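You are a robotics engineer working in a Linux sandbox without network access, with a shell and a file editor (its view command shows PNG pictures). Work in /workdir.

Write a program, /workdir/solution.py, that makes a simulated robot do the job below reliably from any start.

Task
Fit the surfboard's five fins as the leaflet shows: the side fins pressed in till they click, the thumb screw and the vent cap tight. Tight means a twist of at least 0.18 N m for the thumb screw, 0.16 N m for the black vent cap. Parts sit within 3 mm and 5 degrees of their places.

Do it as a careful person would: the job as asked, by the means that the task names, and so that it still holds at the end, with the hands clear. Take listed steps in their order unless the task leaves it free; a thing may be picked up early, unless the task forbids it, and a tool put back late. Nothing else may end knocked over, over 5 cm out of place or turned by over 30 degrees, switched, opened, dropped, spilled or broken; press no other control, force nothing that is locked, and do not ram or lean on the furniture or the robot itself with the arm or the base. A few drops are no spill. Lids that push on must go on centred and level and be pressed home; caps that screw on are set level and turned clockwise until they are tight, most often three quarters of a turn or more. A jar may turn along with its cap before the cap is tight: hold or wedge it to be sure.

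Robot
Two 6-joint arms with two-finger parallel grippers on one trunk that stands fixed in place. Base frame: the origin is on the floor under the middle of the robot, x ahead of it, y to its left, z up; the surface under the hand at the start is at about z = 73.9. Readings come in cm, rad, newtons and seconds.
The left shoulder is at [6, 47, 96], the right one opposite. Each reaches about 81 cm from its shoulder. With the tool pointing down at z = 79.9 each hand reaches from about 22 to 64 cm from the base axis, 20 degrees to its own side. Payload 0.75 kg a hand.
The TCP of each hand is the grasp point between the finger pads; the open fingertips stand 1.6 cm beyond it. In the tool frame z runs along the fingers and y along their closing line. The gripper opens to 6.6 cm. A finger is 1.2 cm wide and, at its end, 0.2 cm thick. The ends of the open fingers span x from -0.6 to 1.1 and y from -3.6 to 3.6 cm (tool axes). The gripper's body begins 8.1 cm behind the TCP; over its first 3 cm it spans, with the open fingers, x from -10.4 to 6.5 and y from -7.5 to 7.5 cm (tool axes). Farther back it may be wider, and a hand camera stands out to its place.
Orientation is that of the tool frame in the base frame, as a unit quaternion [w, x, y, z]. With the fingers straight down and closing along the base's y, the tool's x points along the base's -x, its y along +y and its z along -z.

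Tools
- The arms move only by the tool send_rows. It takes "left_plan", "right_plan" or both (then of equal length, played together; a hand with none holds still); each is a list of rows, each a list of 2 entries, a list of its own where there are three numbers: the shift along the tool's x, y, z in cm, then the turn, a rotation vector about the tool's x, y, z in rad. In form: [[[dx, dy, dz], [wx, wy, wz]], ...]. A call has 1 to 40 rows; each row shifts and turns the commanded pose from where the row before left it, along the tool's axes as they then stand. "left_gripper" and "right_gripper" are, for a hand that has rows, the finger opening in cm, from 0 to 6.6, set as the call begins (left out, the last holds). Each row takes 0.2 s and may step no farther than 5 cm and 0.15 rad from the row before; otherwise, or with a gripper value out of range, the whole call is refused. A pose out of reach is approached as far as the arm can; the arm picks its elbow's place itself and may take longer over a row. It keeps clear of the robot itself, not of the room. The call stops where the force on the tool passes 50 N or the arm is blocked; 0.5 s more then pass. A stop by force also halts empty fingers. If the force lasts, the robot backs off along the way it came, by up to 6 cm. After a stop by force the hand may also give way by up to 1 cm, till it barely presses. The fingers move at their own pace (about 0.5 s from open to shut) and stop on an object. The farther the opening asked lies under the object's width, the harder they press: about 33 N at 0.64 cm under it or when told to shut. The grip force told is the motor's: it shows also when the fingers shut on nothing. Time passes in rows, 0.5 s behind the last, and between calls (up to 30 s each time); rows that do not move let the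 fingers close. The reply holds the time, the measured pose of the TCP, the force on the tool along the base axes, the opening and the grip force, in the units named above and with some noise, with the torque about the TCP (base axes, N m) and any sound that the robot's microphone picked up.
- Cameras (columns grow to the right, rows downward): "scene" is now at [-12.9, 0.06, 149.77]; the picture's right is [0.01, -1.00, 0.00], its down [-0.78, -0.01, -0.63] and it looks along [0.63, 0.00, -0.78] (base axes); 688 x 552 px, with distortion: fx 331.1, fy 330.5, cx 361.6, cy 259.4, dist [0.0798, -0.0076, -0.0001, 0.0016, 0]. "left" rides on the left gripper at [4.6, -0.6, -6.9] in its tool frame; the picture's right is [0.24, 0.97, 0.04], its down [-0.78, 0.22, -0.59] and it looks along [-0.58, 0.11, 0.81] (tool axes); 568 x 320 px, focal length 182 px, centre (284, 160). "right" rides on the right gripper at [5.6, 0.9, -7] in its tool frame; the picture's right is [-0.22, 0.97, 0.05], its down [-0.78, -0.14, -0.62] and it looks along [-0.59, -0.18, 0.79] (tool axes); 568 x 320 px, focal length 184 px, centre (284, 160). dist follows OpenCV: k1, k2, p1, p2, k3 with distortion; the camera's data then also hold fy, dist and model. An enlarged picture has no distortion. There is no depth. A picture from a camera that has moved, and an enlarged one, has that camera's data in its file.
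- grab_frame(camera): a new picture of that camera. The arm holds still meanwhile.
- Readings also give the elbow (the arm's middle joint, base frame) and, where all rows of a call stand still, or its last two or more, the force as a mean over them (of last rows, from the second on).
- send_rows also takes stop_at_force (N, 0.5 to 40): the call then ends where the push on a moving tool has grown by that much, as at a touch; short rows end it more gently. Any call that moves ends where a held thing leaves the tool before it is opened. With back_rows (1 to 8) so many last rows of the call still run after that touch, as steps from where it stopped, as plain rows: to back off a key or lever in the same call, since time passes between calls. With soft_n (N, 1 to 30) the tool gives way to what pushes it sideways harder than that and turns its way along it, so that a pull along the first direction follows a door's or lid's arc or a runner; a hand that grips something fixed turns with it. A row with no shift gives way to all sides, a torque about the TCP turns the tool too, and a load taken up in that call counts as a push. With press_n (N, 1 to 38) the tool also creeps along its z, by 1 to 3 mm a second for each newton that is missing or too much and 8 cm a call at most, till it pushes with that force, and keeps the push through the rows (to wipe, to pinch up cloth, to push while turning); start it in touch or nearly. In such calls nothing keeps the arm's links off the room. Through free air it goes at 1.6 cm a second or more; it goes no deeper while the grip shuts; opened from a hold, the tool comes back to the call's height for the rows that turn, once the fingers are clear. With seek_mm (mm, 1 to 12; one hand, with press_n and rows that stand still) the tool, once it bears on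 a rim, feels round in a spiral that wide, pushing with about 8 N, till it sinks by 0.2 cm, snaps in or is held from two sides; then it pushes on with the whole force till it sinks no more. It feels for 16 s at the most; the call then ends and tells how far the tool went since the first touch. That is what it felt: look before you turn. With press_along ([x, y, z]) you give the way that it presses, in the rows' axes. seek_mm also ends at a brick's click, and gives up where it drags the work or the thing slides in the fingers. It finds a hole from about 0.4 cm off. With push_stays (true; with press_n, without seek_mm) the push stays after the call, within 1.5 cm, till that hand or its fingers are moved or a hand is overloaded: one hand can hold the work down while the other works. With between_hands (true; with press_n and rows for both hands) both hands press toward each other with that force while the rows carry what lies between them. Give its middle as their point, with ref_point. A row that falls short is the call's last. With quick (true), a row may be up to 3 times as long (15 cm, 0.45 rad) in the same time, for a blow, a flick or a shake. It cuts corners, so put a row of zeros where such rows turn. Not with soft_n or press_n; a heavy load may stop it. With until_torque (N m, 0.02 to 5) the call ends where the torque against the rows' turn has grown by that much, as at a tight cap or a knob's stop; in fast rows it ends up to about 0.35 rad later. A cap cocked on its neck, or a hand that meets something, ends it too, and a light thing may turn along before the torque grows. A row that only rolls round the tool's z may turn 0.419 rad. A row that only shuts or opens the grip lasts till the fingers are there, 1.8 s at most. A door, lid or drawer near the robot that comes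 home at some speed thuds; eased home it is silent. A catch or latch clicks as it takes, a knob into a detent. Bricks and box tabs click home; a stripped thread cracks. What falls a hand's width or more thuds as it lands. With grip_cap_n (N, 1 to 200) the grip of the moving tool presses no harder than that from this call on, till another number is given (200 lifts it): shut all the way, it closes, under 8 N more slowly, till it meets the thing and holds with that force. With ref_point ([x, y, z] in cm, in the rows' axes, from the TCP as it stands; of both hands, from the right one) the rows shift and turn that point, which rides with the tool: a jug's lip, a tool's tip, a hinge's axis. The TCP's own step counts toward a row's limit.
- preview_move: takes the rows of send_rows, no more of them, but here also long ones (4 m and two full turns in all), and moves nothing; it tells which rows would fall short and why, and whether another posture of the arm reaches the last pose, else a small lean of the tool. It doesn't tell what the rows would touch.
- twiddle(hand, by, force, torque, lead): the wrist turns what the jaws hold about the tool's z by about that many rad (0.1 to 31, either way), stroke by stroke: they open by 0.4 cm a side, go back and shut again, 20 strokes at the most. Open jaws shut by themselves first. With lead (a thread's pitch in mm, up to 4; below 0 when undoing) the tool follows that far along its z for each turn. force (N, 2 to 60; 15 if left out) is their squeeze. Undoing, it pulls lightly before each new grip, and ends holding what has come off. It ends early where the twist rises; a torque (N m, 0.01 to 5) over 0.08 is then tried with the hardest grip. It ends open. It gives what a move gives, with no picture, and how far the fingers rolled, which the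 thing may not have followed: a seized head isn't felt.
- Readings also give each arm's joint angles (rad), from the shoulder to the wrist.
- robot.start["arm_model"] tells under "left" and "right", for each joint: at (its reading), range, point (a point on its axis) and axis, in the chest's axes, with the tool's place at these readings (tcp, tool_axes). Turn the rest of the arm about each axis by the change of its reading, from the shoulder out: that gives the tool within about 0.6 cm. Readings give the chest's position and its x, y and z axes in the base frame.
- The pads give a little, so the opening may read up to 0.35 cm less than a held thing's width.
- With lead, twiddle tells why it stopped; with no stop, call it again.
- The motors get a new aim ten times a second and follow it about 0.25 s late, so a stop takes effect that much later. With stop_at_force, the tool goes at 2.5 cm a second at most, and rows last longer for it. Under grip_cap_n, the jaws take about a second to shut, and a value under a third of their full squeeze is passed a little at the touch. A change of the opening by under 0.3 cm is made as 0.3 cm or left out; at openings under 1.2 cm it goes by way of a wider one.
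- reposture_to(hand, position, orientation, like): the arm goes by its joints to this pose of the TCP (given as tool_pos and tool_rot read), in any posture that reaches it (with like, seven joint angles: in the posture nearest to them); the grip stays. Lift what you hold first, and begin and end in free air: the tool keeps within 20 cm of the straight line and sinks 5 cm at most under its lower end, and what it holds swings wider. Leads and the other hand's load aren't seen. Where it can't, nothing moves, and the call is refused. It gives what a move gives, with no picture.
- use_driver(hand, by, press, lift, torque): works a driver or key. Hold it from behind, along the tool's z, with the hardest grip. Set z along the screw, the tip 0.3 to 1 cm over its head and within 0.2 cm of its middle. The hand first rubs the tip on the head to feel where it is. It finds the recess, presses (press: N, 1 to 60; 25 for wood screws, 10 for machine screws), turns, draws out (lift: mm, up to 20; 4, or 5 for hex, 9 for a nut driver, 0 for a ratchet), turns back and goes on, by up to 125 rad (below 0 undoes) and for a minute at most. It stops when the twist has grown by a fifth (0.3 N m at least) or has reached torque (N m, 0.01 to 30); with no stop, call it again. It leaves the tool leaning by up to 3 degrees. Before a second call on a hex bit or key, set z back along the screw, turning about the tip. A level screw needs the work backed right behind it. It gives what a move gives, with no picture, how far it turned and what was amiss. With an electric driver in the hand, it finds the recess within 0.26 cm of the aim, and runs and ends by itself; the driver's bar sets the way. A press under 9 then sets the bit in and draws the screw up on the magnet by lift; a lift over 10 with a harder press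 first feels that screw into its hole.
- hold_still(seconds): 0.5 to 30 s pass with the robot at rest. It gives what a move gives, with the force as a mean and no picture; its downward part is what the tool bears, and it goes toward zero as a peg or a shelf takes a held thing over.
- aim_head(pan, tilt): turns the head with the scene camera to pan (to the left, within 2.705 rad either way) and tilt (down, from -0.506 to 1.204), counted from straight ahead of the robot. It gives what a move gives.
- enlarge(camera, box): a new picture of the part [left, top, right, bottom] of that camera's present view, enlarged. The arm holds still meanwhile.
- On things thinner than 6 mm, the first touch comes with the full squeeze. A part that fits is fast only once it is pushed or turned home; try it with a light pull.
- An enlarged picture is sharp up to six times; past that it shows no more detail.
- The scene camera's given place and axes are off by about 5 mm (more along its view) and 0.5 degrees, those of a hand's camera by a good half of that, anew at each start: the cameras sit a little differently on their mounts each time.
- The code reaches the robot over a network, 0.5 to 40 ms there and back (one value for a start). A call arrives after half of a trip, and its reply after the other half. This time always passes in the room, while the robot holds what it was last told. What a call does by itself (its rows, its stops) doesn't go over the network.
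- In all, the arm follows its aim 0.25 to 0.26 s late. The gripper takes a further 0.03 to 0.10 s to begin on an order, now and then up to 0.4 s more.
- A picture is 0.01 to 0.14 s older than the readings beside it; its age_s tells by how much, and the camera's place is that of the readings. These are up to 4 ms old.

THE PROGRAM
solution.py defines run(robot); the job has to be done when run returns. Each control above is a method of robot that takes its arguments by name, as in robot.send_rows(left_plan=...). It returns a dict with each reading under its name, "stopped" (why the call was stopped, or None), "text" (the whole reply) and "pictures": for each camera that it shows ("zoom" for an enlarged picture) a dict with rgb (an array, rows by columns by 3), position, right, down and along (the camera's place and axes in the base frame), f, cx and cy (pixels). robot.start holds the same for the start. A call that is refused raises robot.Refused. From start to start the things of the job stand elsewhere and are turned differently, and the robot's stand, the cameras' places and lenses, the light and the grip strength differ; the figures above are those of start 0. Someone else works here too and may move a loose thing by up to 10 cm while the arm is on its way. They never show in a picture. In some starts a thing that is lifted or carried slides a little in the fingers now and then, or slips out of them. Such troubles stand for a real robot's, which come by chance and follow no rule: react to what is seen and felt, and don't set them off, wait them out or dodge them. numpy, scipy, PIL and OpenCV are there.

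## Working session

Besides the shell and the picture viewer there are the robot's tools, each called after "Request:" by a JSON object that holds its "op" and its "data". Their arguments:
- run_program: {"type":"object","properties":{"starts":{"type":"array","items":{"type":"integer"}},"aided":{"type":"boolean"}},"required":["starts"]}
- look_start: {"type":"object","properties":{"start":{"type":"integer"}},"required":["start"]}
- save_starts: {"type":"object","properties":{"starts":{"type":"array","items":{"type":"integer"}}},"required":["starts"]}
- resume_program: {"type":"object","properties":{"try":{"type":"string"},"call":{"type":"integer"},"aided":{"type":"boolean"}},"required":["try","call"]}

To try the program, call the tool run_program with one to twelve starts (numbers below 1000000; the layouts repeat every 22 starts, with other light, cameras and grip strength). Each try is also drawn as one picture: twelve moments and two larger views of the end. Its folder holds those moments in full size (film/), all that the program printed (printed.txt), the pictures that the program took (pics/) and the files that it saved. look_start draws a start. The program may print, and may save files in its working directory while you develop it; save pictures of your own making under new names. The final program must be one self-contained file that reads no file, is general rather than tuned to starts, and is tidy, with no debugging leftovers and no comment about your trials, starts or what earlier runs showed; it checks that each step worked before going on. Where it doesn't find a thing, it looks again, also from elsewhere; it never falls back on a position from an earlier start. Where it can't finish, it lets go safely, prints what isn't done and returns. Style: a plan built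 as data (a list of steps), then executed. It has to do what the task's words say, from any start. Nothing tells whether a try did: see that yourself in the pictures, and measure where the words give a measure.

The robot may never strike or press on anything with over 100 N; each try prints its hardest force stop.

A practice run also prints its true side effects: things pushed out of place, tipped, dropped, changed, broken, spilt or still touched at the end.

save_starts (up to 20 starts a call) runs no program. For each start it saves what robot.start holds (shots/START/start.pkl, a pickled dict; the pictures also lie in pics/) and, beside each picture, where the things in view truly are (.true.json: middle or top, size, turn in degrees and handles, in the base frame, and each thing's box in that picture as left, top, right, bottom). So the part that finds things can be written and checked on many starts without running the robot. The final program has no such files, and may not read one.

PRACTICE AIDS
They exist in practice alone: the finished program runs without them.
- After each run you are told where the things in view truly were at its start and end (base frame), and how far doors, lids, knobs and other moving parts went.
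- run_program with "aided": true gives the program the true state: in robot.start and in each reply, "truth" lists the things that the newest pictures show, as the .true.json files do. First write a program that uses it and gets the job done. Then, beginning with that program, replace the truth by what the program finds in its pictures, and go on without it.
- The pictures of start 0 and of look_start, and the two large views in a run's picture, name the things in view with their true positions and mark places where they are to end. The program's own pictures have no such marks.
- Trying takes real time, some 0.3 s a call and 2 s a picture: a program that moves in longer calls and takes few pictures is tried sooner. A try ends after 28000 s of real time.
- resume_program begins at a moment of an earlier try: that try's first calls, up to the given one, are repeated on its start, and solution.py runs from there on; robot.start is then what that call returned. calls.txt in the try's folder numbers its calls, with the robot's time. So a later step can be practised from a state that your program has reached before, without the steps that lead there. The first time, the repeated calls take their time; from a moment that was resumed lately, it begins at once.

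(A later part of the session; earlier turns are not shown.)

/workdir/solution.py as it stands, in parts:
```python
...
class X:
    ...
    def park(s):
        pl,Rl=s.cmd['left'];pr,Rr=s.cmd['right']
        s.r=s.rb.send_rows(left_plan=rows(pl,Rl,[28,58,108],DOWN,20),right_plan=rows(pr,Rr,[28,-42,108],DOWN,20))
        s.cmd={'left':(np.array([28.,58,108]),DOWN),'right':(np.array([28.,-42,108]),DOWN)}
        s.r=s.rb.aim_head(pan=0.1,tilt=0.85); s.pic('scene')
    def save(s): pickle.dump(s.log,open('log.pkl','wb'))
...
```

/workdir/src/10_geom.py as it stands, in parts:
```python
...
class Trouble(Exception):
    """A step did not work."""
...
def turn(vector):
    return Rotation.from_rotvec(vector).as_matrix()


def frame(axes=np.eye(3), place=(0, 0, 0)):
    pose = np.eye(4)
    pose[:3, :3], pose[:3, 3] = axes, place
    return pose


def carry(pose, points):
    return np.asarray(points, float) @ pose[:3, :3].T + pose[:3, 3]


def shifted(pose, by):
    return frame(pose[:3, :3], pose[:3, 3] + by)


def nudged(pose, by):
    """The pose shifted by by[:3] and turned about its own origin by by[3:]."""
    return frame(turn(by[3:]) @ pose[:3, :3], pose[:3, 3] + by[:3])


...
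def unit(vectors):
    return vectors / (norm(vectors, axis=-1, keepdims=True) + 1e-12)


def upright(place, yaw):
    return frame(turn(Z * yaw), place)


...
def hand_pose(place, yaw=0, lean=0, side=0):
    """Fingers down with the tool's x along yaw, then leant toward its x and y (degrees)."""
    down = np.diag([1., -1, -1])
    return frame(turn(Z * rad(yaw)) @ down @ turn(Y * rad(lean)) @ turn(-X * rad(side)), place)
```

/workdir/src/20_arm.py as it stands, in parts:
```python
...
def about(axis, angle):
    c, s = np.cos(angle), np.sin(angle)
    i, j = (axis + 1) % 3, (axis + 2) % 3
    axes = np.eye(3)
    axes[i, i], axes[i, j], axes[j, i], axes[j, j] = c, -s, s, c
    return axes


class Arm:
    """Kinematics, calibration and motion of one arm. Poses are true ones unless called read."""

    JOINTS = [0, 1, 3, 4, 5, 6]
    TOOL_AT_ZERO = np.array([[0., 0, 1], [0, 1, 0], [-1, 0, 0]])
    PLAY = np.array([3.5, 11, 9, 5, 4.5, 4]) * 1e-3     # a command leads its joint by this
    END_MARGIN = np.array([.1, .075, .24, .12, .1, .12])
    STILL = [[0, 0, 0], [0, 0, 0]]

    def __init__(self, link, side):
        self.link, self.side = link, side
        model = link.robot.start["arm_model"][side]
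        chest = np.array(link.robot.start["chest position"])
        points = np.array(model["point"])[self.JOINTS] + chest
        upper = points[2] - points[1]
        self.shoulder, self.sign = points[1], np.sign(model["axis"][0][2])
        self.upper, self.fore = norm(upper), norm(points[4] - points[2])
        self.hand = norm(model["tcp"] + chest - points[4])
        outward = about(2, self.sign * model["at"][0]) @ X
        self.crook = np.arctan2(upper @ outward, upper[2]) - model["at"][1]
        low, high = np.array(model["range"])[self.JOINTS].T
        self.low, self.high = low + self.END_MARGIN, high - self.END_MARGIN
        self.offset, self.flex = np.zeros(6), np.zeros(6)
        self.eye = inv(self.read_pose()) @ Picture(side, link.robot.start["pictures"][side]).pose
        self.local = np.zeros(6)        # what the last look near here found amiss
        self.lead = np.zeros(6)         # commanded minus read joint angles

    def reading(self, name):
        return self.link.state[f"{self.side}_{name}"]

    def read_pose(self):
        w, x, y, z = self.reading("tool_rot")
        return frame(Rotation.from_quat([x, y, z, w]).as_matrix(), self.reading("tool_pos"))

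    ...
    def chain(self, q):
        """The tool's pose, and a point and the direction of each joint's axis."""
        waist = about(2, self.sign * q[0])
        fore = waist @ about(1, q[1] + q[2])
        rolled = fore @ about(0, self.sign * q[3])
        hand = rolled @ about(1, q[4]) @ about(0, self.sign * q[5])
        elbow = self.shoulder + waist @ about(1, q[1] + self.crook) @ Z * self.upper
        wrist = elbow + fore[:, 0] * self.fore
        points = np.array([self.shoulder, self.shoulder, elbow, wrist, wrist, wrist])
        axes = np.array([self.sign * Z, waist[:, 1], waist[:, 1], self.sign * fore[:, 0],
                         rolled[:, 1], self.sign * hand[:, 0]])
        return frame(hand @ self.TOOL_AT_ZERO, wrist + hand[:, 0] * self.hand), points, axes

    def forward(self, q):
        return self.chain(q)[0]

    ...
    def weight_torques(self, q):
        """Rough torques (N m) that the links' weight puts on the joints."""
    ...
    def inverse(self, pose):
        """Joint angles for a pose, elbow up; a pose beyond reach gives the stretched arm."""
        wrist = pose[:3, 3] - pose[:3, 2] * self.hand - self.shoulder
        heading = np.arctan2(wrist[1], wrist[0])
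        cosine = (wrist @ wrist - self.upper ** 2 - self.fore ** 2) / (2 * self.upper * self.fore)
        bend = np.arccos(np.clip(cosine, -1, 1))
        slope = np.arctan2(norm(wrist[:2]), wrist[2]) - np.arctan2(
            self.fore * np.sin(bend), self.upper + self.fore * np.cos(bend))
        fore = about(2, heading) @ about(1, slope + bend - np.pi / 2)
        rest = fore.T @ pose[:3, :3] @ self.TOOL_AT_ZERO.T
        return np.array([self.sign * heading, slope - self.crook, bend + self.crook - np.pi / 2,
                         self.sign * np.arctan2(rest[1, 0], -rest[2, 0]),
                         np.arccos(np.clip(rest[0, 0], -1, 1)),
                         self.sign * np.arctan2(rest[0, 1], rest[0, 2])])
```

```bash
cd /workdir/src; python - <<'E'
s=open('20_arm.py').read()
s=s.replace('''    TOOL_AT_ZERO = np.array([[0., 0, 1], [0, 1, 0], [-1, 0, 0]])\n''','')
s=s.replace('''        rolled = fore @ about(0, self.sign * q[3])
        hand = rolled @ about(1, q[4]) @ about(0, self.sign * q[5])''','''        rolled = fore @ about(2, self.sign * q[3])
        hand = rolled @ about(1, q[4]) @ about(2, self.sign * q[5])''')
s=s.replace('fore[:, 0]','fore[:, 2]').replace('hand[:, 0]','hand[:, 2]').replace('hand @ self.TOOL_AT_ZERO','hand')
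s=s[:s.index("        fore = about(2, heading)")]+'''        rest = (about(2, heading) @ about(1, slope + bend)).T @ pose[:3, :3]
        return np.array([self.sign * heading, slope - self.crook, bend + self.crook,
                         self.sign * np.arctan2(rest[1, 2], rest[0, 2]),
                         np.arccos(np.clip(rest[2, 2], -1, 1)),
                         self.sign * np.arctan2(rest[2, 1], -rest[2, 0])])

    def hidden(self, q):
        """By how much the joints truly stand beyond their readings."""
        return self.offset + self.flex * self.weight_torques(q)

    def pose(self):
        q = self.joints()
        return nudged(self.forward(q + self.hidden(q)), self.local)

    def joints_for(self, pose):
        q = self.inverse(nudged(pose, -self.local))
        return q - self.hidden(q)

    def leeway(self, *poses):
        """The least angle left to the end of any joint at these poses; below 0 is out of reach."""
        q = np.array([self.joints_for(pose) for pose in poses])
        return min((q - self.low).min(), (self.high - q).min(), q[:, 4].min() - .15)

    def path_to(self, goal, step):
        """Joint angles row by row: along a straight line if the arm can follow one."""
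        start = self.pose()
        way = gap(start, goal)
        first, last = self.joints(), np.clip(self.joints_for(goal), self.low, self.high)
        length = max(norm(way[:3]), 28 * norm(way[3:]), 14 * abs(last - first).max()) / step
        ramp = np.arange(1, np.ceil(length + 2 * min(1, length / 3)) + 1)
        pace = np.minimum(np.minimum(ramp, ramp[::-1]), 3)
        shares = np.cumsum(pace) / pace.sum()
        poses = [nudged(start, way * share) for share in shares]
        path = np.array([self.joints_for(pose) for pose in poses])
        beyond = abs(path - np.clip(path, self.low, self.high)).max()
        if length * step > 6 and (beyond > 0 or abs(np.diff(np.r_[[first], path], axis=0)).max() > .35):
            return first + np.outer(shares, last - first)
        return np.clip(path, self.low, self.high)

    def follow(self, path, grip=None, extra=None, **options):
        """Drive through the read joint angles of path, leading each joint by its friction.

        extra gives the joints a further lead row by row, so that the tool presses."""
        last = self.joints()
        commands, lead = [last + self.lead], np.clip(self.lead, -1.5 * self.PLAY, 1.5 * self.PLAY)
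        for k, q in enumerate(path):
            way = np.sign(q - last)
            moving = abs(q - last) * len(path) > .0007
            lead = np.where(moving, way * np.maximum(self.PLAY, way * lead * (len(path) < 3)), lead)
            command = q + lead + (0 if extra is None else extra[k])
            commands.append(np.clip(command, self.low - .01, self.high + .01))
            last = q
        rows = []
        for before, after in itertools.pairwise(map(self.forward, commands)):
            way = gap(before, after)
            count = int(max(norm(way[:3]) / 4.8, norm(way[3:]) / .145)) + 1
            for k in range(count):
                axes = nudged(before, way * k / count)[:3, :3]
                rows.append((way.reshape(2, 3) @ axes / count).tolist())
        if grip is not None:
            options[f"{self.side}_gripper"] = float(grip)
        for k in range(0, len(rows), 40):
            reply = self.link.act("send_rows", **{f"{self.side}_plan": rows[k:k + 40]}, **options)
            if reply["stopped"] or "out of reach" in reply["text"]:
                self.lead = np.zeros(6)
                return False
        self.lead = commands[-1] - self.joints()
        return True

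    def move(self, goal, step=3., grip=None, within=None):
        """Move through free air; with within (cm), correct till the tool is that close."""
        done = self.follow(self.path_to(goal, step), grip)
        self.lead = np.clip(self.lead, -1.5 * self.PLAY, 1.5 * self.PLAY)
        for _ in range(4 if within else 0):
            miss = gap(self.pose(), goal)
            if max(norm(miss[:3]), 6 * norm(miss[3:])) < within:
                break
            done = self.move(goal, .5)
        return done

    def grip(self, width):
        """Set the opening and tell what it comes to."""
        self.link.act("send_rows", **{f"{self.side}_plan": [self.STILL] * 4,
                                      f"{self.side}_gripper": float(width)})
        return self.reading("width")


class Link:
    """The robot, its newest readings and the sounds it has heard."""

    def __init__(self, robot):
        self.robot, self.state, self.heard = robot, dict(robot.start), []

    def act(self, control, **arguments):
        reply = getattr(self.robot, control)(**arguments)
        self.state.update(reply)
        self.heard += [word for word in ("click", "thud", "crack") if word in reply["text"]]
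        return reply

    def picture(self, camera, box=None):
        if box is None:
            return Picture(camera, self.robot.grab_frame(camera=camera)["pictures"][camera])
        return Picture(camera, self.robot.enlarge(camera=camera, box=box)["pictures"]["zoom"])


'''
open('20_arm.py','w').write(s)
E
cat > 30_picture.py <<'E'
# ---------------------------------------------------------------- pictures

class Picture:
    """A picture and its camera; pose is the camera's, as told at first and corrected later."""

    def __init__(self, camera, data):
        self.camera, self.rgb = camera, np.asarray(data["rgb"], np.float32)
        left, _, right = np.linalg.svd(np.array([data["right"], data["down"], data["along"]]).T)
        self.told = self.pose = frame(left @ right, data["position"])
        self.focal = np.array([data["f"], data.get("fy", data["f"])])
        self.centre = np.array([data["cx"], data["cy"]]) - .5
        self.dist = data.get("dist")
        self.size = np.array(self.rgb.shape[1::-1])

    def pixels(self, seen):
        """Pixels of points given in the camera's frame."""
        flat = seen[..., :2] / np.maximum(seen[..., 2:], .05)
        if self.dist is not None:
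            k1, k2, p1, p2, k3 = self.dist
            square = np.minimum((flat ** 2).sum(-1, keepdims=True), 3)
            flat = (flat * (1 + square * (k1 + square * (k2 + square * k3))
                            + 2 * (flat @ [p2, p1])[..., None]) + square * [p2, p1])
        return flat * self.focal + self.centre

    def project(self, points):
        return self.pixels((points - self.pose[:3, 3]) @ self.pose[:3, :3])

    def rays(self, pixels):
        flat = (pixels - self.centre) / self.focal
        return unit(np.concatenate([flat, np.ones_like(flat[..., :1])], -1) @ self.pose[:3, :3].T)

    def slopes(self, points):
        """How the points' pixels change as the points move: n by 2 by 3."""
        steps = self.project(points[:, None] + .01 * np.eye(3)) - self.project(points)[:, None]
        return steps.transpose(0, 2, 1) / .01

    def box_round(self, points, most=6.):
        """The box to enlarge so that it shows the points."""
        pixels = np.clip(self.project(points), 0, self.size)
        low, high = pixels.min(0), pixels.max(0)
        half = self.size / 2 * np.clip(((high - low) / self.size).max(), 1 / most, .98)
        middle = np.clip((low + high) / 2, half, self.size - half - 1)
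        return [int(value) for value in (*(middle - half), *(middle + half))]

    def from_above(self, low, high, height, cell):
        """The level plane at that height as a picture whose rows run with x and columns with y."""
        xs, ys = (np.arange(a, b, cell) for a, b in zip(low, high))
        grid = np.stack(np.broadcast_arrays(xs[:, None], ys, height), -1)
        return sample(self.rgb, self.project(grid)), grid


def sample(image, pixels):
    """The image's values at the pixels; not a number outside it."""
    flat = np.clip(pixels.reshape(-1, 2), -9, 9999).astype(np.float32)
    block = np.resize(flat, (len(flat) // 1024 + 1, 1024, 2))
    values = cv2.remap(image, block, None, cv2.INTER_LINEAR, borderValue=(np.nan,) * 4)
    return values.reshape(-1, *image.shape[2:])[:len(flat)].reshape(pixels.shape[:-1] + image.shape[2:])


def blurred(image, sigma):
    return cv2.GaussianBlur(image, (0, 0), sigma)


def find_edges(picture, points, normals, reach, fitting):
    """Seek each outline point's edge across the outline, up to reach cm away.

    fitting(inside, outside) rates the colours on both sides from 0 to 1. Gives which points
    have an edge, the edges' pixels and the directions sought in."""
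    slopes, starts = picture.slopes(points), picture.project(points)
    sight = points - picture.pose[:3, 3]
    along = unit(np.einsum("nij,nj->ni", slopes, np.cross(sight, normals)))
    across = along[:, ::-1] * [1, -1]
    per_cm = np.einsum("ni,nij,nj->n", across, slopes, normals)
    across *= np.sign(per_cm)[:, None]
    span = np.clip(reach * picture.focal[0] / norm(sight, axis=1), 2, 70)
    steps = np.arange(-np.ceil(span.max()) - 5, np.ceil(span.max()) + 5.1, .5)
    lines = starts[:, None] + steps[:, None] * across[:, None]
    colours = sum(sample(picture.rgb, lines + k * along[:, None]) for k in (-1, 0, 1)) / 3
    inside, outside = colours[:, 2:-14], colours[:, 14:-2]
    change = np.nan_to_num(norm(colours[:, 10:-6] - colours[:, 6:-10], axis=2))
    peak = (change >= np.roll(change, 1, 1)) & (change >= np.roll(change, -1, 1))
    near = np.maximum(1 - .6 * (steps[8:-8] / span[:, None]) ** 2, 0) * (abs(steps[8:-8]) <= span[:, None])
    fit = np.nan_to_num(fitting(inside, outside))
    score = peak * (fit > .3) * (change > 8) * fit * np.sqrt(change) * near
    rows, best = np.arange(len(points)), score.argmax(1)
    window = colours[rows[:, None], best[:, None] + np.arange(3, 14)]
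    first, jump = window[:, :2].mean(1), window[:, -2:].mean(1) - window[:, :2].mean(1)
    share = np.einsum("nkc,nc->nk", window[:, 2:-2] - first[:, None], jump) / ((jump ** 2).sum(1) + 1)[:, None]
    fine = 1.75 - np.clip(share, -.2, 1.2).sum(1) / 2
    found = (score[rows, best] > 0) & (abs(fine) < 1.2) & (sight @ picture.pose[:3, 2] > .5)
    return found, starts + (steps[best + 8] + fine)[:, None] * across, across


class Body:
    """Something whose pose is fitted, expected near a pose with a spread (cm and rad) on its axes."""

    def __init__(self, shape, pose, spread=None):
        self.shape, self.pose, self.expected = shape, pose, pose
        self.spread = None if spread is None else np.repeat(spread, 6 // len(spread))
        self.seen, self.doubt = {}, None


def fit_outlines(pictures, bodies, reaches, camera_spread=None):
    """Move the free bodies, and the cameras named in camera_spread, till outlines lie on edges.

    Each body's seen then holds, by camera, the share of its outline that lies on an edge, and
    doubt its pose's covariance. Gives the free cameras as bodies."""
    cameras = {p.camera: Body(None, p.pose, camera_spread[p.camera])
               for p in pictures if p.camera in (camera_spread or {})}
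    free = [body for body in (*bodies, *cameras.values()) if body.spread is not None]
    column = {body: slice(6 * k, 6 * k + 6) for k, body in enumerate(free)}
    prior = np.zeros((6 * len(free),) * 2)
    for body in free:
        axes = np.kron(np.eye(2), body.expected[:3, :3])
        prior[column[body], column[body]] = axes @ np.diag(body.spread ** -2.) @ axes.T
    for reach in reaches:
        matches = []
        for picture, body in itertools.product(pictures, bodies):
            points, normals = body.shape.outline(carry(inv(body.pose), picture.pose[:3, 3]))
            found, edges, across = find_edges(picture, carry(body.pose, points), normals @ body.pose[:3, :3].T,
                                              reach, body.shape.fitting(picture, body.pose))
            matches.append((picture, body, points[found], edges[found], across[found], len(points)))
        for attempt in range(5):
            normal = prior.copy()
            pull = prior @ np.concatenate([gap(body.pose, body.expected) for body in free])
            for body in bodies:
                body.seen = {}
            for picture, body, points, edges, across, count in matches:
                places = carry(body.pose, points)
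                slope = np.einsum("ni,nij->nj", across, picture.slopes(places))
                miss = ((edges - picture.project(places)) * across).sum(1)
                per_cm = picture.focal[0] / norm(places - picture.pose[:3, 3], axis=1)
                noise = np.hypot(.4, body.shape.ROUGH * per_cm)
                tolerance = np.maximum(noise, reach * per_cm * .5 * .7 ** attempt)
                weight = .15 / noise ** 2 / (1 + (miss / tolerance / 1.5) ** 2) ** 2
                slopes = np.zeros((len(points), len(prior)))
                for mover, sign in ((body, 1), (cameras.get(picture.camera), -1)):
                    if mover in column:
                        slopes[:, column[mover]] = sign * np.c_[slope, np.cross(places - mover.pose[:3, 3], slope)]
                normal += slopes.T @ (slopes * weight[:, None])
                pull += slopes.T @ (miss * weight)
                share = (abs(miss) < 2.5 * noise).sum() / count
                body.seen[picture.camera] = max(share, body.seen.get(picture.camera, 0))
            doubt = inv(normal)
            for body in free:
                body.pose = nudged(body.pose, (doubt @ pull)[column[body]])
                body.doubt = doubt[column[body], column[body]]
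            for picture in pictures:
                if picture.camera in cameras:
                    picture.pose = cameras[picture.camera].pose
    return cameras


E
cat > 35_board.py <<'E'
# ---------------------------------------------------------------- the things' shapes
# Measures are in cm at size 1. A thing's x points to the board's tail and its z up.

class Boxes:
    """The black boxes in the board's face; the origin is the middle of the centre fin's."""

    ROUGH = .01
    HEIGHT = 8.9        # of the face over the bench
    PLACES = {"centre": (0, 0, 12.85, 2.28), "screw": (-10.05, 0, 2.28, 1.98), "vent": (-23.6, 0, 2.77, 2.47),
              "far rear": (-4.5, 11.24, 6.48, 2.03), "near rear": (-4.5, -11.24, 6.48, 2.03),
              "far front": (-17.57, 15.05, 8.51, 2.03), "near front": (-17.57, -15.05, 8.51, 2.03)}

    def __init__(self, size):
        points, normals = [], []
        for (x, y, length, width), sign in itertools.product(self.PLACES.values(), (1, -1)):
            for t in np.linspace(.3 - length / 2, length / 2 - .3, int(length / .35)):
                points.append((x + t, y + sign * width / 2, 0))
                normals.append(sign * Y)
            for t in np.array([-.8, -.6, -.4, .4, .6, .8]) * width / 2:
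                points.append((x + sign * length / 2, y + t, 0))
                normals.append(sign * X)
        self.points, self.normals = size * np.array(points), np.array(normals)

    def outline(self, eye):
        along = np.cross(Z, self.normals)
        normals = unit(np.cross(self.points - eye, along))
        return self.points, normals * np.sign((normals * self.normals).sum(1))[:, None]

    @staticmethod
    def fitting(picture, pose):
        return lambda inside, outside: ((outside[..., 1] > 1.5 * inside[..., 1] + 15)
                                        & (outside[..., 1] > .95 * outside[..., 0])
                                        & (inside[..., 0] < 1.4 * inside[..., 2] + 12)) * 1.

    def contrast(self, picture, poses):
        """How well the boxes show, for each of the board's poses in the camera's frame."""
        green = blurred(picture.rgb[..., 1], 1.2)
        sides = [sample(green, picture.pixels((self.points[::3] + k * self.normals[::3])
                                              @ poses[:, :3, :3].transpose(0, 2, 1) + poses[:, None, :3, 3]))
                 for k in (-.6, .6, -2.9)]
        return np.nan_to_num(np.minimum(sides[1], sides[2]) - sides[0]).clip(-10, 80).mean(1)


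E
cat > 40_rig.py <<'E'
# ---------------------------------------------------------------- calibration

BENCH_HEIGHT = 73.9


class Rig:
    """Both arms and the head camera, calibrated against the boxes of the strapped-down board."""

    # Stations from which a hand looks at the board: yaw, lean, side, distance, x and y looked at.
    STATIONS = {
        "left": [(180, 0, 0, 27, -12, 0), (130, 10, 0, 24, -12, 0), (90, 0, 0, 25, -10, 0),
                 (180, 20, 35, 22, -8, 0), (-130, 20, 0, 20, -14, -4), (-90, 15, 0, 25, -15, -3),
                 (-90, 55, 0, 24, -7, 3), (-90, 35, -15, 19, -12, 8), (-90, 35, 0, 18, -10, -7)],
        "right": [(-130, 0, 20, 38, -5, 0), (-100, -15, 0, 34, -5, -3), (180, 25, -40, 36, -5, 0),
                  (135, 60, -25, 32, -5, 0), (95, 80, 0, 34, -5, 0), (80, 65, 10, 30, 0, 0)]}

    def __init__(self, robot):
        self.link = Link(robot)
        self.left, self.right = Arm(self.link, "left"), Arm(self.link, "right")
        self.arms = {"left": self.left, "right": self.right}
        self.views = {side: Picture(side, robot.start["pictures"][side]) for side in self.arms}
        self.told_eyes = {side: arm.eye for side, arm in self.arms.items()}
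        self.size, self.board, self.head = 1., None, None
        self.sightings, self.errors = [], np.zeros(47)

    def look(self, camera, points=None, most=6.):
        """A picture, enlarged round the points if any, with the camera's calibrated pose."""
        pose = self.head if camera == "scene" else self.arms[camera].pose() @ self.arms[camera].eye
        self.views[camera].pose = pose
        picture = self.link.picture(camera, None if points is None else self.views[camera].box_round(points, most))
        picture.pose = pose
        return picture

    def park(self, arm):
        """Take the hand up and out of the head camera's view of the work."""
        arm.local = np.zeros(6)
        if arm.pose()[2, 3] < BENCH_HEIGHT + 29:
            now = arm.pose()
            arm.move(self.reachable(arm, shifted(now, Z * (BENCH_HEIGHT + 31 - now[2, 3]))))
        arm.move(hand_pose(arm.shoulder + [24, 6, 12], 180))

    @staticmethod
    def reachable(arm, pose, leeway=.1):
        """The pose, drawn toward the shoulder as far as is needed to reach it."""
        inward = unit((arm.shoulder - pose[:3, 3] + arm.hand * pose[:3, 2]) * [1, 1, 0])
        nearer = (shifted(pose, inward * by) for by in np.arange(0, 25, .5))
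        return next((each for each in nearer if arm.leeway(each) > leeway), pose)

    def find_board(self):
        for arm in self.arms.values():
            self.park(arm)
        for pan, tilt in ((.1, .85), (.4, .8), (-.2, .8)):
            self.link.act("aim_head", pan=pan, tilt=tilt)
            view = self.views["scene"] = self.link.picture("scene")
            self.head = view.told
            self.size, self.board = self.search_board(view)
            boxes = Boxes(self.size)
            picture = self.look("scene", carry(self.board, 1.15 * boxes.points + X))
            board = Body(boxes, self.board, (2, 2, 4, .01, .01, .1))
            fit_outlines([picture], [board], (1, .7, .4, .2))
            if board.seen["scene"] > .6:
                self.sight("scene", [picture], board.pose)
                self.first_board, self.first_size = self.board, self.size
                return self.adjust()
        raise Trouble("the board's fin boxes are not to be seen")

    @staticmethod
    def search_board(view, cell=.35):
        """Match the boxes' pattern against the dark marks in a view from above."""
        height = BENCH_HEIGHT + Boxes.HEIGHT
        plan, grid = view.from_above((15, -25), (90, 80), height, cell)
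        green = np.nan_to_num(plan[..., 1])
        dark = cv2.morphologyEx(green, cv2.MORPH_BLACKHAT, np.ones((13, 13)))
        span = np.arange(-66, 67) * cell
        offsets = np.stack(np.broadcast_arrays(span[:, None], span, 0.), -1)
        best = (-1,)
        for size, yaw in itertools.product(np.arange(.86, 1.15, .025), rad(np.arange(-120, -59, 2))):
            spots = offsets @ turn(Z * yaw) / size - 9 * X
            pattern = sum((abs(spots[..., 0] - x) < length / 2) & (abs(spots[..., 1] - y) < width / 2)
                          for x, y, length, width in Boxes.PLACES.values())
            _, score, _, (column, row) = cv2.minMaxLoc(
                cv2.matchTemplate(dark, pattern.astype(np.float32), cv2.TM_CCOEFF_NORMED))
            if score > best[0]:
                best = score, size, upright(grid[row + 66, column + 66], yaw) @ frame(place=9 * size * X)
        return best[1:]

    def sight(self, camera, pictures, board_pose):
        """Note where the pictures put their camera against the board, if they show enough of it."""
        board = Body(Boxes(self.size), board_pose)
        eye = fit_outlines(pictures, [board], (.8, .5, .25, .12), {camera: (3, .1)})[camera]
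        if board.seen[camera] < .3:
            return False
        pose = inv(board_pose) @ eye.pose
        pose[:3, 3] /= self.size
        doubt = eye.doubt + np.diag(np.repeat([.04, .002], 3) ** 2)
        joints = self.arms[camera].joints() if camera in self.arms else None
        self.sightings.append((camera, joints, pose, np.linalg.cholesky(inv(doubt)).T))
        return True

    def adjust(self):
        """Fit the board's pose and size and the errors of cameras and joints to all sightings."""
        per_arm = np.r_[.015, .015, .015, .05, .05, .05, 1e-5, .001, .002, .015, .015, 1e-5, [.2] * 3, [.003] * 3]
        spread = np.r_[5, 5, 5, .2, .1, .3, .3, .5, [.005] * 3, per_arm, per_arm]

        def take(errors):
            values = errors * spread
            self.board = nudged(self.first_board, np.r_[values[:3], 0, 0, values[3]])
            self.size = self.first_size * (1 + values[4])
            self.head = self.views["scene"].told @ nudged(frame(), values[5:11])
            for (side, arm), own in zip(self.arms.items(), values[11:].reshape(2, 3, 6)):
                arm.offset, arm.flex, arm.eye = own[0], own[1], nudged(self.told_eyes[side], own[2])

        def misfit(errors):
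            take(errors)
            misses = [errors, [(self.bench - BENCH_HEIGHT) / .8]]
            for camera, joints, pose, weights in self.sightings:
                arm = self.arms.get(camera)
                expected = arm.forward(joints + arm.hidden(joints)) @ arm.eye if arm else self.head
                miss = weights @ gap(expected, self.board @ frame(pose[:3, :3], pose[:3, 3] * self.size))
                misses.append(miss / (1 + miss @ miss / 25) ** .3)
            return np.concatenate(misses)

        self.errors = least_squares(misfit, self.errors, ftol=1e-4, max_nfev=25).x
        take(self.errors)

    @property
    def bench(self):
        return self.board[2, 3] - Boxes.HEIGHT * self.size

    def calibrate(self, side):
        """Look at the board from several stations and learn how the arm's readings are off."""
        arm, count = self.arms[side], 0
        for yaw, lean, aside, distance, x, y in self.STATIONS[side]:
            pose = hand_pose(np.zeros(3), yaw, lean, aside)
            seen = carry(pose, arm.eye[:3, 3] + distance * unit(np.array([-.3, 0, .95])))
            pose = self.reachable(arm, shifted(pose, carry(self.board, [x, y, 0]) - seen), .15)
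            if arm.leeway(pose) < .1:
                continue
            arm.move(pose, grip=6.6)
            if self.sight_board(arm):
                count += 1
                if count in (1, 3):
                    self.adjust()
        if count < 4:
            raise Trouble(f"the {side} hand's camera does not find the board")
        self.adjust()
        self.park(arm)

    def sight_board(self, arm):
        boxes, picture = Boxes(self.size), self.look(arm.side)
        swings = rad(list(itertools.product(np.arange(-11, 11.1, 1), np.arange(-11, 11.1, 1), np.arange(-8, 9, 2))))
        turned = np.tile(np.eye(4), (len(swings), 1, 1))
        turned[:, :3, :3] = turn(swings)
        best = turned[boxes.contrast(picture, turned @ inv(picture.pose) @ self.board).argmax()]
        picture.pose = picture.pose @ inv(best)
        pictures = [picture]
        box = picture.box_round(carry(self.board, 1.1 * boxes.points + X))
        if box[2] - box[0] < .8 * picture.size[0]:
            pictures.append(self.link.picture(arm.side, box))
            pictures[1].pose = picture.pose
        return self.sight(arm.side, pictures, self.board)


E
cat > ../dev/dbg.py <<'E'


# ================= development only
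import pickle as _pk, time as _time, os as _os, traceback as _tb
np.set_printoptions(precision=2, suppress=True, linewidth=250)
_out = None
def dbg(*a):
    global _out
    if _out is None: _out = open('out.txt', 'w')
    print(' '.join(' '.join(('%.2f' % x) if isinstance(x, float) else str(x) for x in a).split()), file=_out, flush=True)
def g6(v): return str(np.asarray(v[:3])) + str(np.degrees(v[3:]).round(1))
def p6(M): return str(M[:3, 3]) + str(Rotation.from_matrix(M[:3, :3]).as_euler('ZYX', True).round(1))
class Spy:
    def __init__(s, robot):
        s._r = robot; s.start = robot.start; s.Refused = robot.Refused; s.n = 0; s.truth = robot.start.get('truth'); s.log = []
    def __getattr__(s, name):
        def call(**kw):
            r = getattr(s._r, name)(**kw); s.n += 1
            if r.get('truth') is not None: s.truth = r['truth']
            k = dict(r); k['pictures'] = {c: {a: (cv2.imencode('.jpg', b, [cv2.IMWRITE_JPEG_QUALITY, 97, cv2.IMWRITE_JPEG_SAMPLING_FACTOR, cv2.IMWRITE_JPEG_SAMPLING_FACTOR_444])[1] if a == 'rgb' else b) for a, b in p.items()} for c, p in r.get('pictures', {}).items()}
            s.log.append((name, kw, k))
            if name not in ('grab_frame', 'enlarge'):
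                extra = [l for l in r['text'].split('\n') if not l.startswith(('left_', 'right_', 'chest', 'head', 'clock', 'left joints', 'right joints'))]
                if extra: dbg('   #%d' % s.n, name, extra)
            return r
        return call
SPY = None
_fit = fit_outlines
_fits = []
def fit_outlines(pictures, bodies, reaches, camera_spread=None):
    before = [p.pose for p in pictures]; start = [b.pose for b in bodies]
    cams = _fit(pictures, bodies, reaches, camera_spread)
    if SPY: _fits.append(dict(n=SPY.n, pics=[(p.n, p.camera, b, p.pose) for p, b in zip(pictures, before)], reaches=reaches, cs=camera_spread,
        bodies=[(type(b.shape).__name__, getattr(b.shape, 'name', None), getattr(b.shape, 'size', None), s0, b.pose, b.spread, dict(b.seen)) for b, s0 in zip(bodies, start)]))
    return cams
_pi = Picture.__init__
def _pinit(s, camera, data): _pi(s, camera, data); s.n = SPY.n if SPY else 0
Picture.__init__ = _pinit
_bi = Boxes.__init__
def _binit(s, size): _bi(s, size); s.size = size
Boxes.__init__ = _binit
def st(arm, tag=''):
    dbg('#%d' % SPY.n, tag, arm.side[0], arm.pose()[:3, 3], 'lead', (arm.lead * 1e3).round().astype(int), 'F', arm.reading('contact_force'), 'T', arm.reading('ft_torque'), 'w', arm.reading('width'), arm.reading('finger_force'))
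def tr(name):
    return [(t['centre'], t.get('yaw'), t.get('tilt'), t['foot_top_z']) for t in (SPY.truth or []) if name in t['name']]
_run = run
def run(robot):
    global SPY
    SPY = Spy(robot)
    try: _run(SPY)
    except Exception: dbg(_tb.format_exc()); print(_tb.format_exc()[-600:])
    finally:
        dbg('cpu', _time.process_time()); _pk.dump(dict(start=robot.start, log=SPY.log, fits=_fits), open('log.pkl', 'wb'))
E
cat > ../dev/build.sh <<'E'
#!/bin/bash
# build.sh [experiment.py]  -> dev build ;  build.sh final -> clean build
cd /workdir
if [ "$1" = final ]; then cat src/[0-9]*.py > solution.py
else (cat src/[0-9]*.py; [ -n "$1" ] && cat "$1"; cat dev/dbg.py) > solution.py; fi
(cat src/[0-9]*.py) > dev/lib.py
python -c "import ast;ast.parse(open('solution.py').read())"
E
chmod +x ../dev/build.sh; cat > ../dev/e1.py <<'E'
def show_cal(r):
    dbg('size',round(r.size,4)*100,'board',p6(r.board),'bench',r.bench,'head',r.errors[5:11])
    for s,a in r.arms.items(): dbg(s,'off',np.degrees(a.offset),'flex',np.degrees(a.flex),'eye',g6(gap(r.told_eyes[s],a.eye)))
    for camera,joints,pose,w in r.sightings:
        arm=r.arms.get(camera); e=arm.forward(joints+arm.hidden(joints))@arm.eye if arm else r.head
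        m=gap(e,r.board@frame(pose[:3,:3],pose[:3,3]*r.size)); dbg('  res',camera,g6(m),norm(w@m))
def run(robot):
    r=Rig(robot); r.find_board(); r.calibrate('left'); r.calibrate('right'); show_cal(r)
    TT=robot.start['truth']; T={t['name']:t for t in TT}; a=r.right
    def zoom(c,w): return r.look('scene',np.array(c)+w*np.r_[np.eye(3),-np.eye(3)])
    keep=[]
    for t in (TT[0],TT[4],TT[2]):
        c=np.array(t['centre']); y=rad(t['yaw']); ex=np.array([np.cos(y),np.sin(y),0])
        G=hand_pose(c+ex*(t['size'][0]/2-2.)+[0,0,t['size'][2]/2-1.3],t['yaw']+180,50); back=-G[:3,2]*4
        dbg(a.leeway(G),a.joints_for(G))
        a.move(r.reachable(a,shifted(G,back+12*Z)),grip=3.5); a.move(shifted(G,back),within=.1); a.move(G,1,within=.08); dbg(g6(gap(a.pose(),G))); st(a,'at'); r.look('right'); zoom(c,8)
        a.grip(0); st(a,'held'); a.move(shifted(G,4*Z),.6); st(a,'lift'); a.move(r.reachable(a,shifted(G,14*Z)))
        cl=carry(inv(G),c)
        for P in (hand_pose([27,-3,114],90,50),hand_pose([27,-3,114],90,60,-40),hand_pose([27,-3,114],90,60,30),hand_pose([27,-3,114],50,60,0),hand_pose([27,-3,114],140,60,0)):
            a.move(r.reachable(a,P)); p=zoom(carry(a.pose(),cl),t['size'][0]/2+1); keep.append((t,G,a.pose(),p.n,p.pose,tr(t['name'])))
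        p=r.look('right'); keep.append((t,G,a.pose(),p.n,p.pose,None))
        a.move(r.reachable(a,shifted(G,14*Z))); a.move(shifted(G,3*Z),within=.08); a.move(G,.4); st(a,'back'); dbg(g6(gap(a.pose(),G))); a.grip(3.5); a.move(shifted(G,back),1); a.move(r.reachable(a,shifted(G,back+12*Z)))
    import pickle; pickle.dump((keep,r.size,r.board,r.head),open('keep.pkl','wb'))
    t=T['screw holder']; c=np.array(t['centre']); G=hand_pose(c+1.0*Z,t['yaw']+270)
    a.move(shifted(G,22*Z),grip=6.6); a.move(shifted(G,6*Z),within=.1); r.look('right'); a.move(G,1,within=.1); a.grip(0); st(a,'holder'); r.look('right'); zoom(c,8)
    a.move(shifted(G,3*Z),.5); st(a,'lift'); r.look('right'); zoom(c,8); dbg(tr('holder'))
E
cd ..; dev/build.sh dev/e1.py; cd dev; cat > t.py <<'E'
from lib import *
import pickle
np.set_printoptions(precision=3,suppress=True,linewidth=200)
class R: start=pickle.load(open('../shots/3/start.pkl','rb'))
r=Rig(R); r.board=upright([51,16,82.7],rad(-90))
for s,a in r.arms.items():
    print(a.joints(),a.inverse(a.read_pose()),gap(a.pose(),a.read_pose()),a.crook,a.upper,a.fore,a.hand,a.weight_torques(a.joints()))
    for yaw, lean, aside, distance, x, y in r.STATIONS[s]:
        pose = hand_pose(np.zeros(3), yaw, lean, aside)
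        seen = carry(pose, a.eye[:3, 3] + distance * unit(np.array([-.3, 0, .95])))
        p0=shifted(pose, carry(r.board, [x, y, 0]) - seen); pose = r.reachable(a,p0, .15)
        print(p0[:3,3].round(0),pose[:3,3].round(0),a.joints_for(pose).round(2),round(a.leeway(pose),2),'low',carry(pose,[[-10.4,0,-8.1],[0,7.5,-8.1],[0,-7.5,-8.1],[0,3.6,1.6],[0,-3.6,1.6],[7,0,-6]])[:,2].min().round(0))
E
python t.py
```

```text
[ 0.923  0.37   1.107 -0.001  1.684  0.919] [ 0.924  0.37   1.108 -0.002  1.683  0.919] [-0.007 -0.003 -0.005  0.    -0.001  0.   ] 0.1959867898099233 30.581898240625943 30.006156035053873 19.973887954026377 [-0.     6.72   3.487  0.057  0.029 -0.001]
[ 48.  29. 101.] [ 48.  29. 101.] [ 0.4   0.34  1.27 -0.    1.53  0.4 ] 0.57 low 100.0
[52. 28. 98.] [52. 28. 98.] [ 0.41  0.67  0.83 -0.08  1.8  -0.47] 0.3 low 97.0
[52. 28. 99.] [52. 28. 99.] [ 0.38  0.51  1.06 -0.    1.57 -1.19] 0.53 low 98.0
[54. 17. 94.] [41. 27. 94.] [ 0.66  0.6   1.22 -0.31  1.94  0.53] 0.16 low 91.0
[48. 33. 94.] [48. 33. 94.] [0.18 0.45 1.39 0.3  1.49 1.  ] 0.61 low 93.0
[47. 33. 99.] [47. 33. 99.] [0.21 0.21 1.54 0.26 1.34 1.73] 0.76 low 98.0
[53. 35. 93.] [53. 35. 93.] [-0.08  0.53  1.52  0.99  1.36  1.12] 0.61 low 89.0
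[55. 33. 91.] [55. 33. 91.] [0.06 0.41 1.65 0.76 0.89 1.27] 0.74 low 89.0
[43. 31. 91.] [43. 31. 91.] [0.11 0.21 1.95 0.73 1.03 1.28] 0.88 low 90.0
[0.881 0.148 1.296 0.002 1.715 0.876] [0.882 0.148 1.296 0.002 1.714 0.876] [ 0.004  0.006 -0.006  0.    -0.001  0.   ] 0.1958755713371855 30.584156028898356 29.997843255807577 19.983015287988938 [ 0.     5.509  3.477  0.052  0.033 -0.001]
[ 56.   9. 110.] [ 56.   9. 110.] [0.75 0.97 0.2  0.38 1.99 0.03] -0.08 low 107.0
[ 48.   9. 106.] [ 40.  -1. 106.] [ 0.9   0.74  0.46  0.13  1.71 -0.47] 0.19 low 104.0
[ 55.  37. 105.] [ 55.  37. 105.] [ 1.05  1.17  0.2  -0.07  2.58  0.85] -0.48 low 102.0
[69. 15. 98.] [69. 15. 98.] [0.62 1.26 0.2  1.06 2.21 1.59] -0.12 low 92.0
[51. -3. 92.] [51. -3. 92.] [0.48 0.87 1.22 1.61 1.15 1.07] 0.27 low 83.0
[42. -0. 95.] [42. -0. 95.] [0.79 0.43 1.76 1.93 0.41 0.92] 0.26 low 89.0
```

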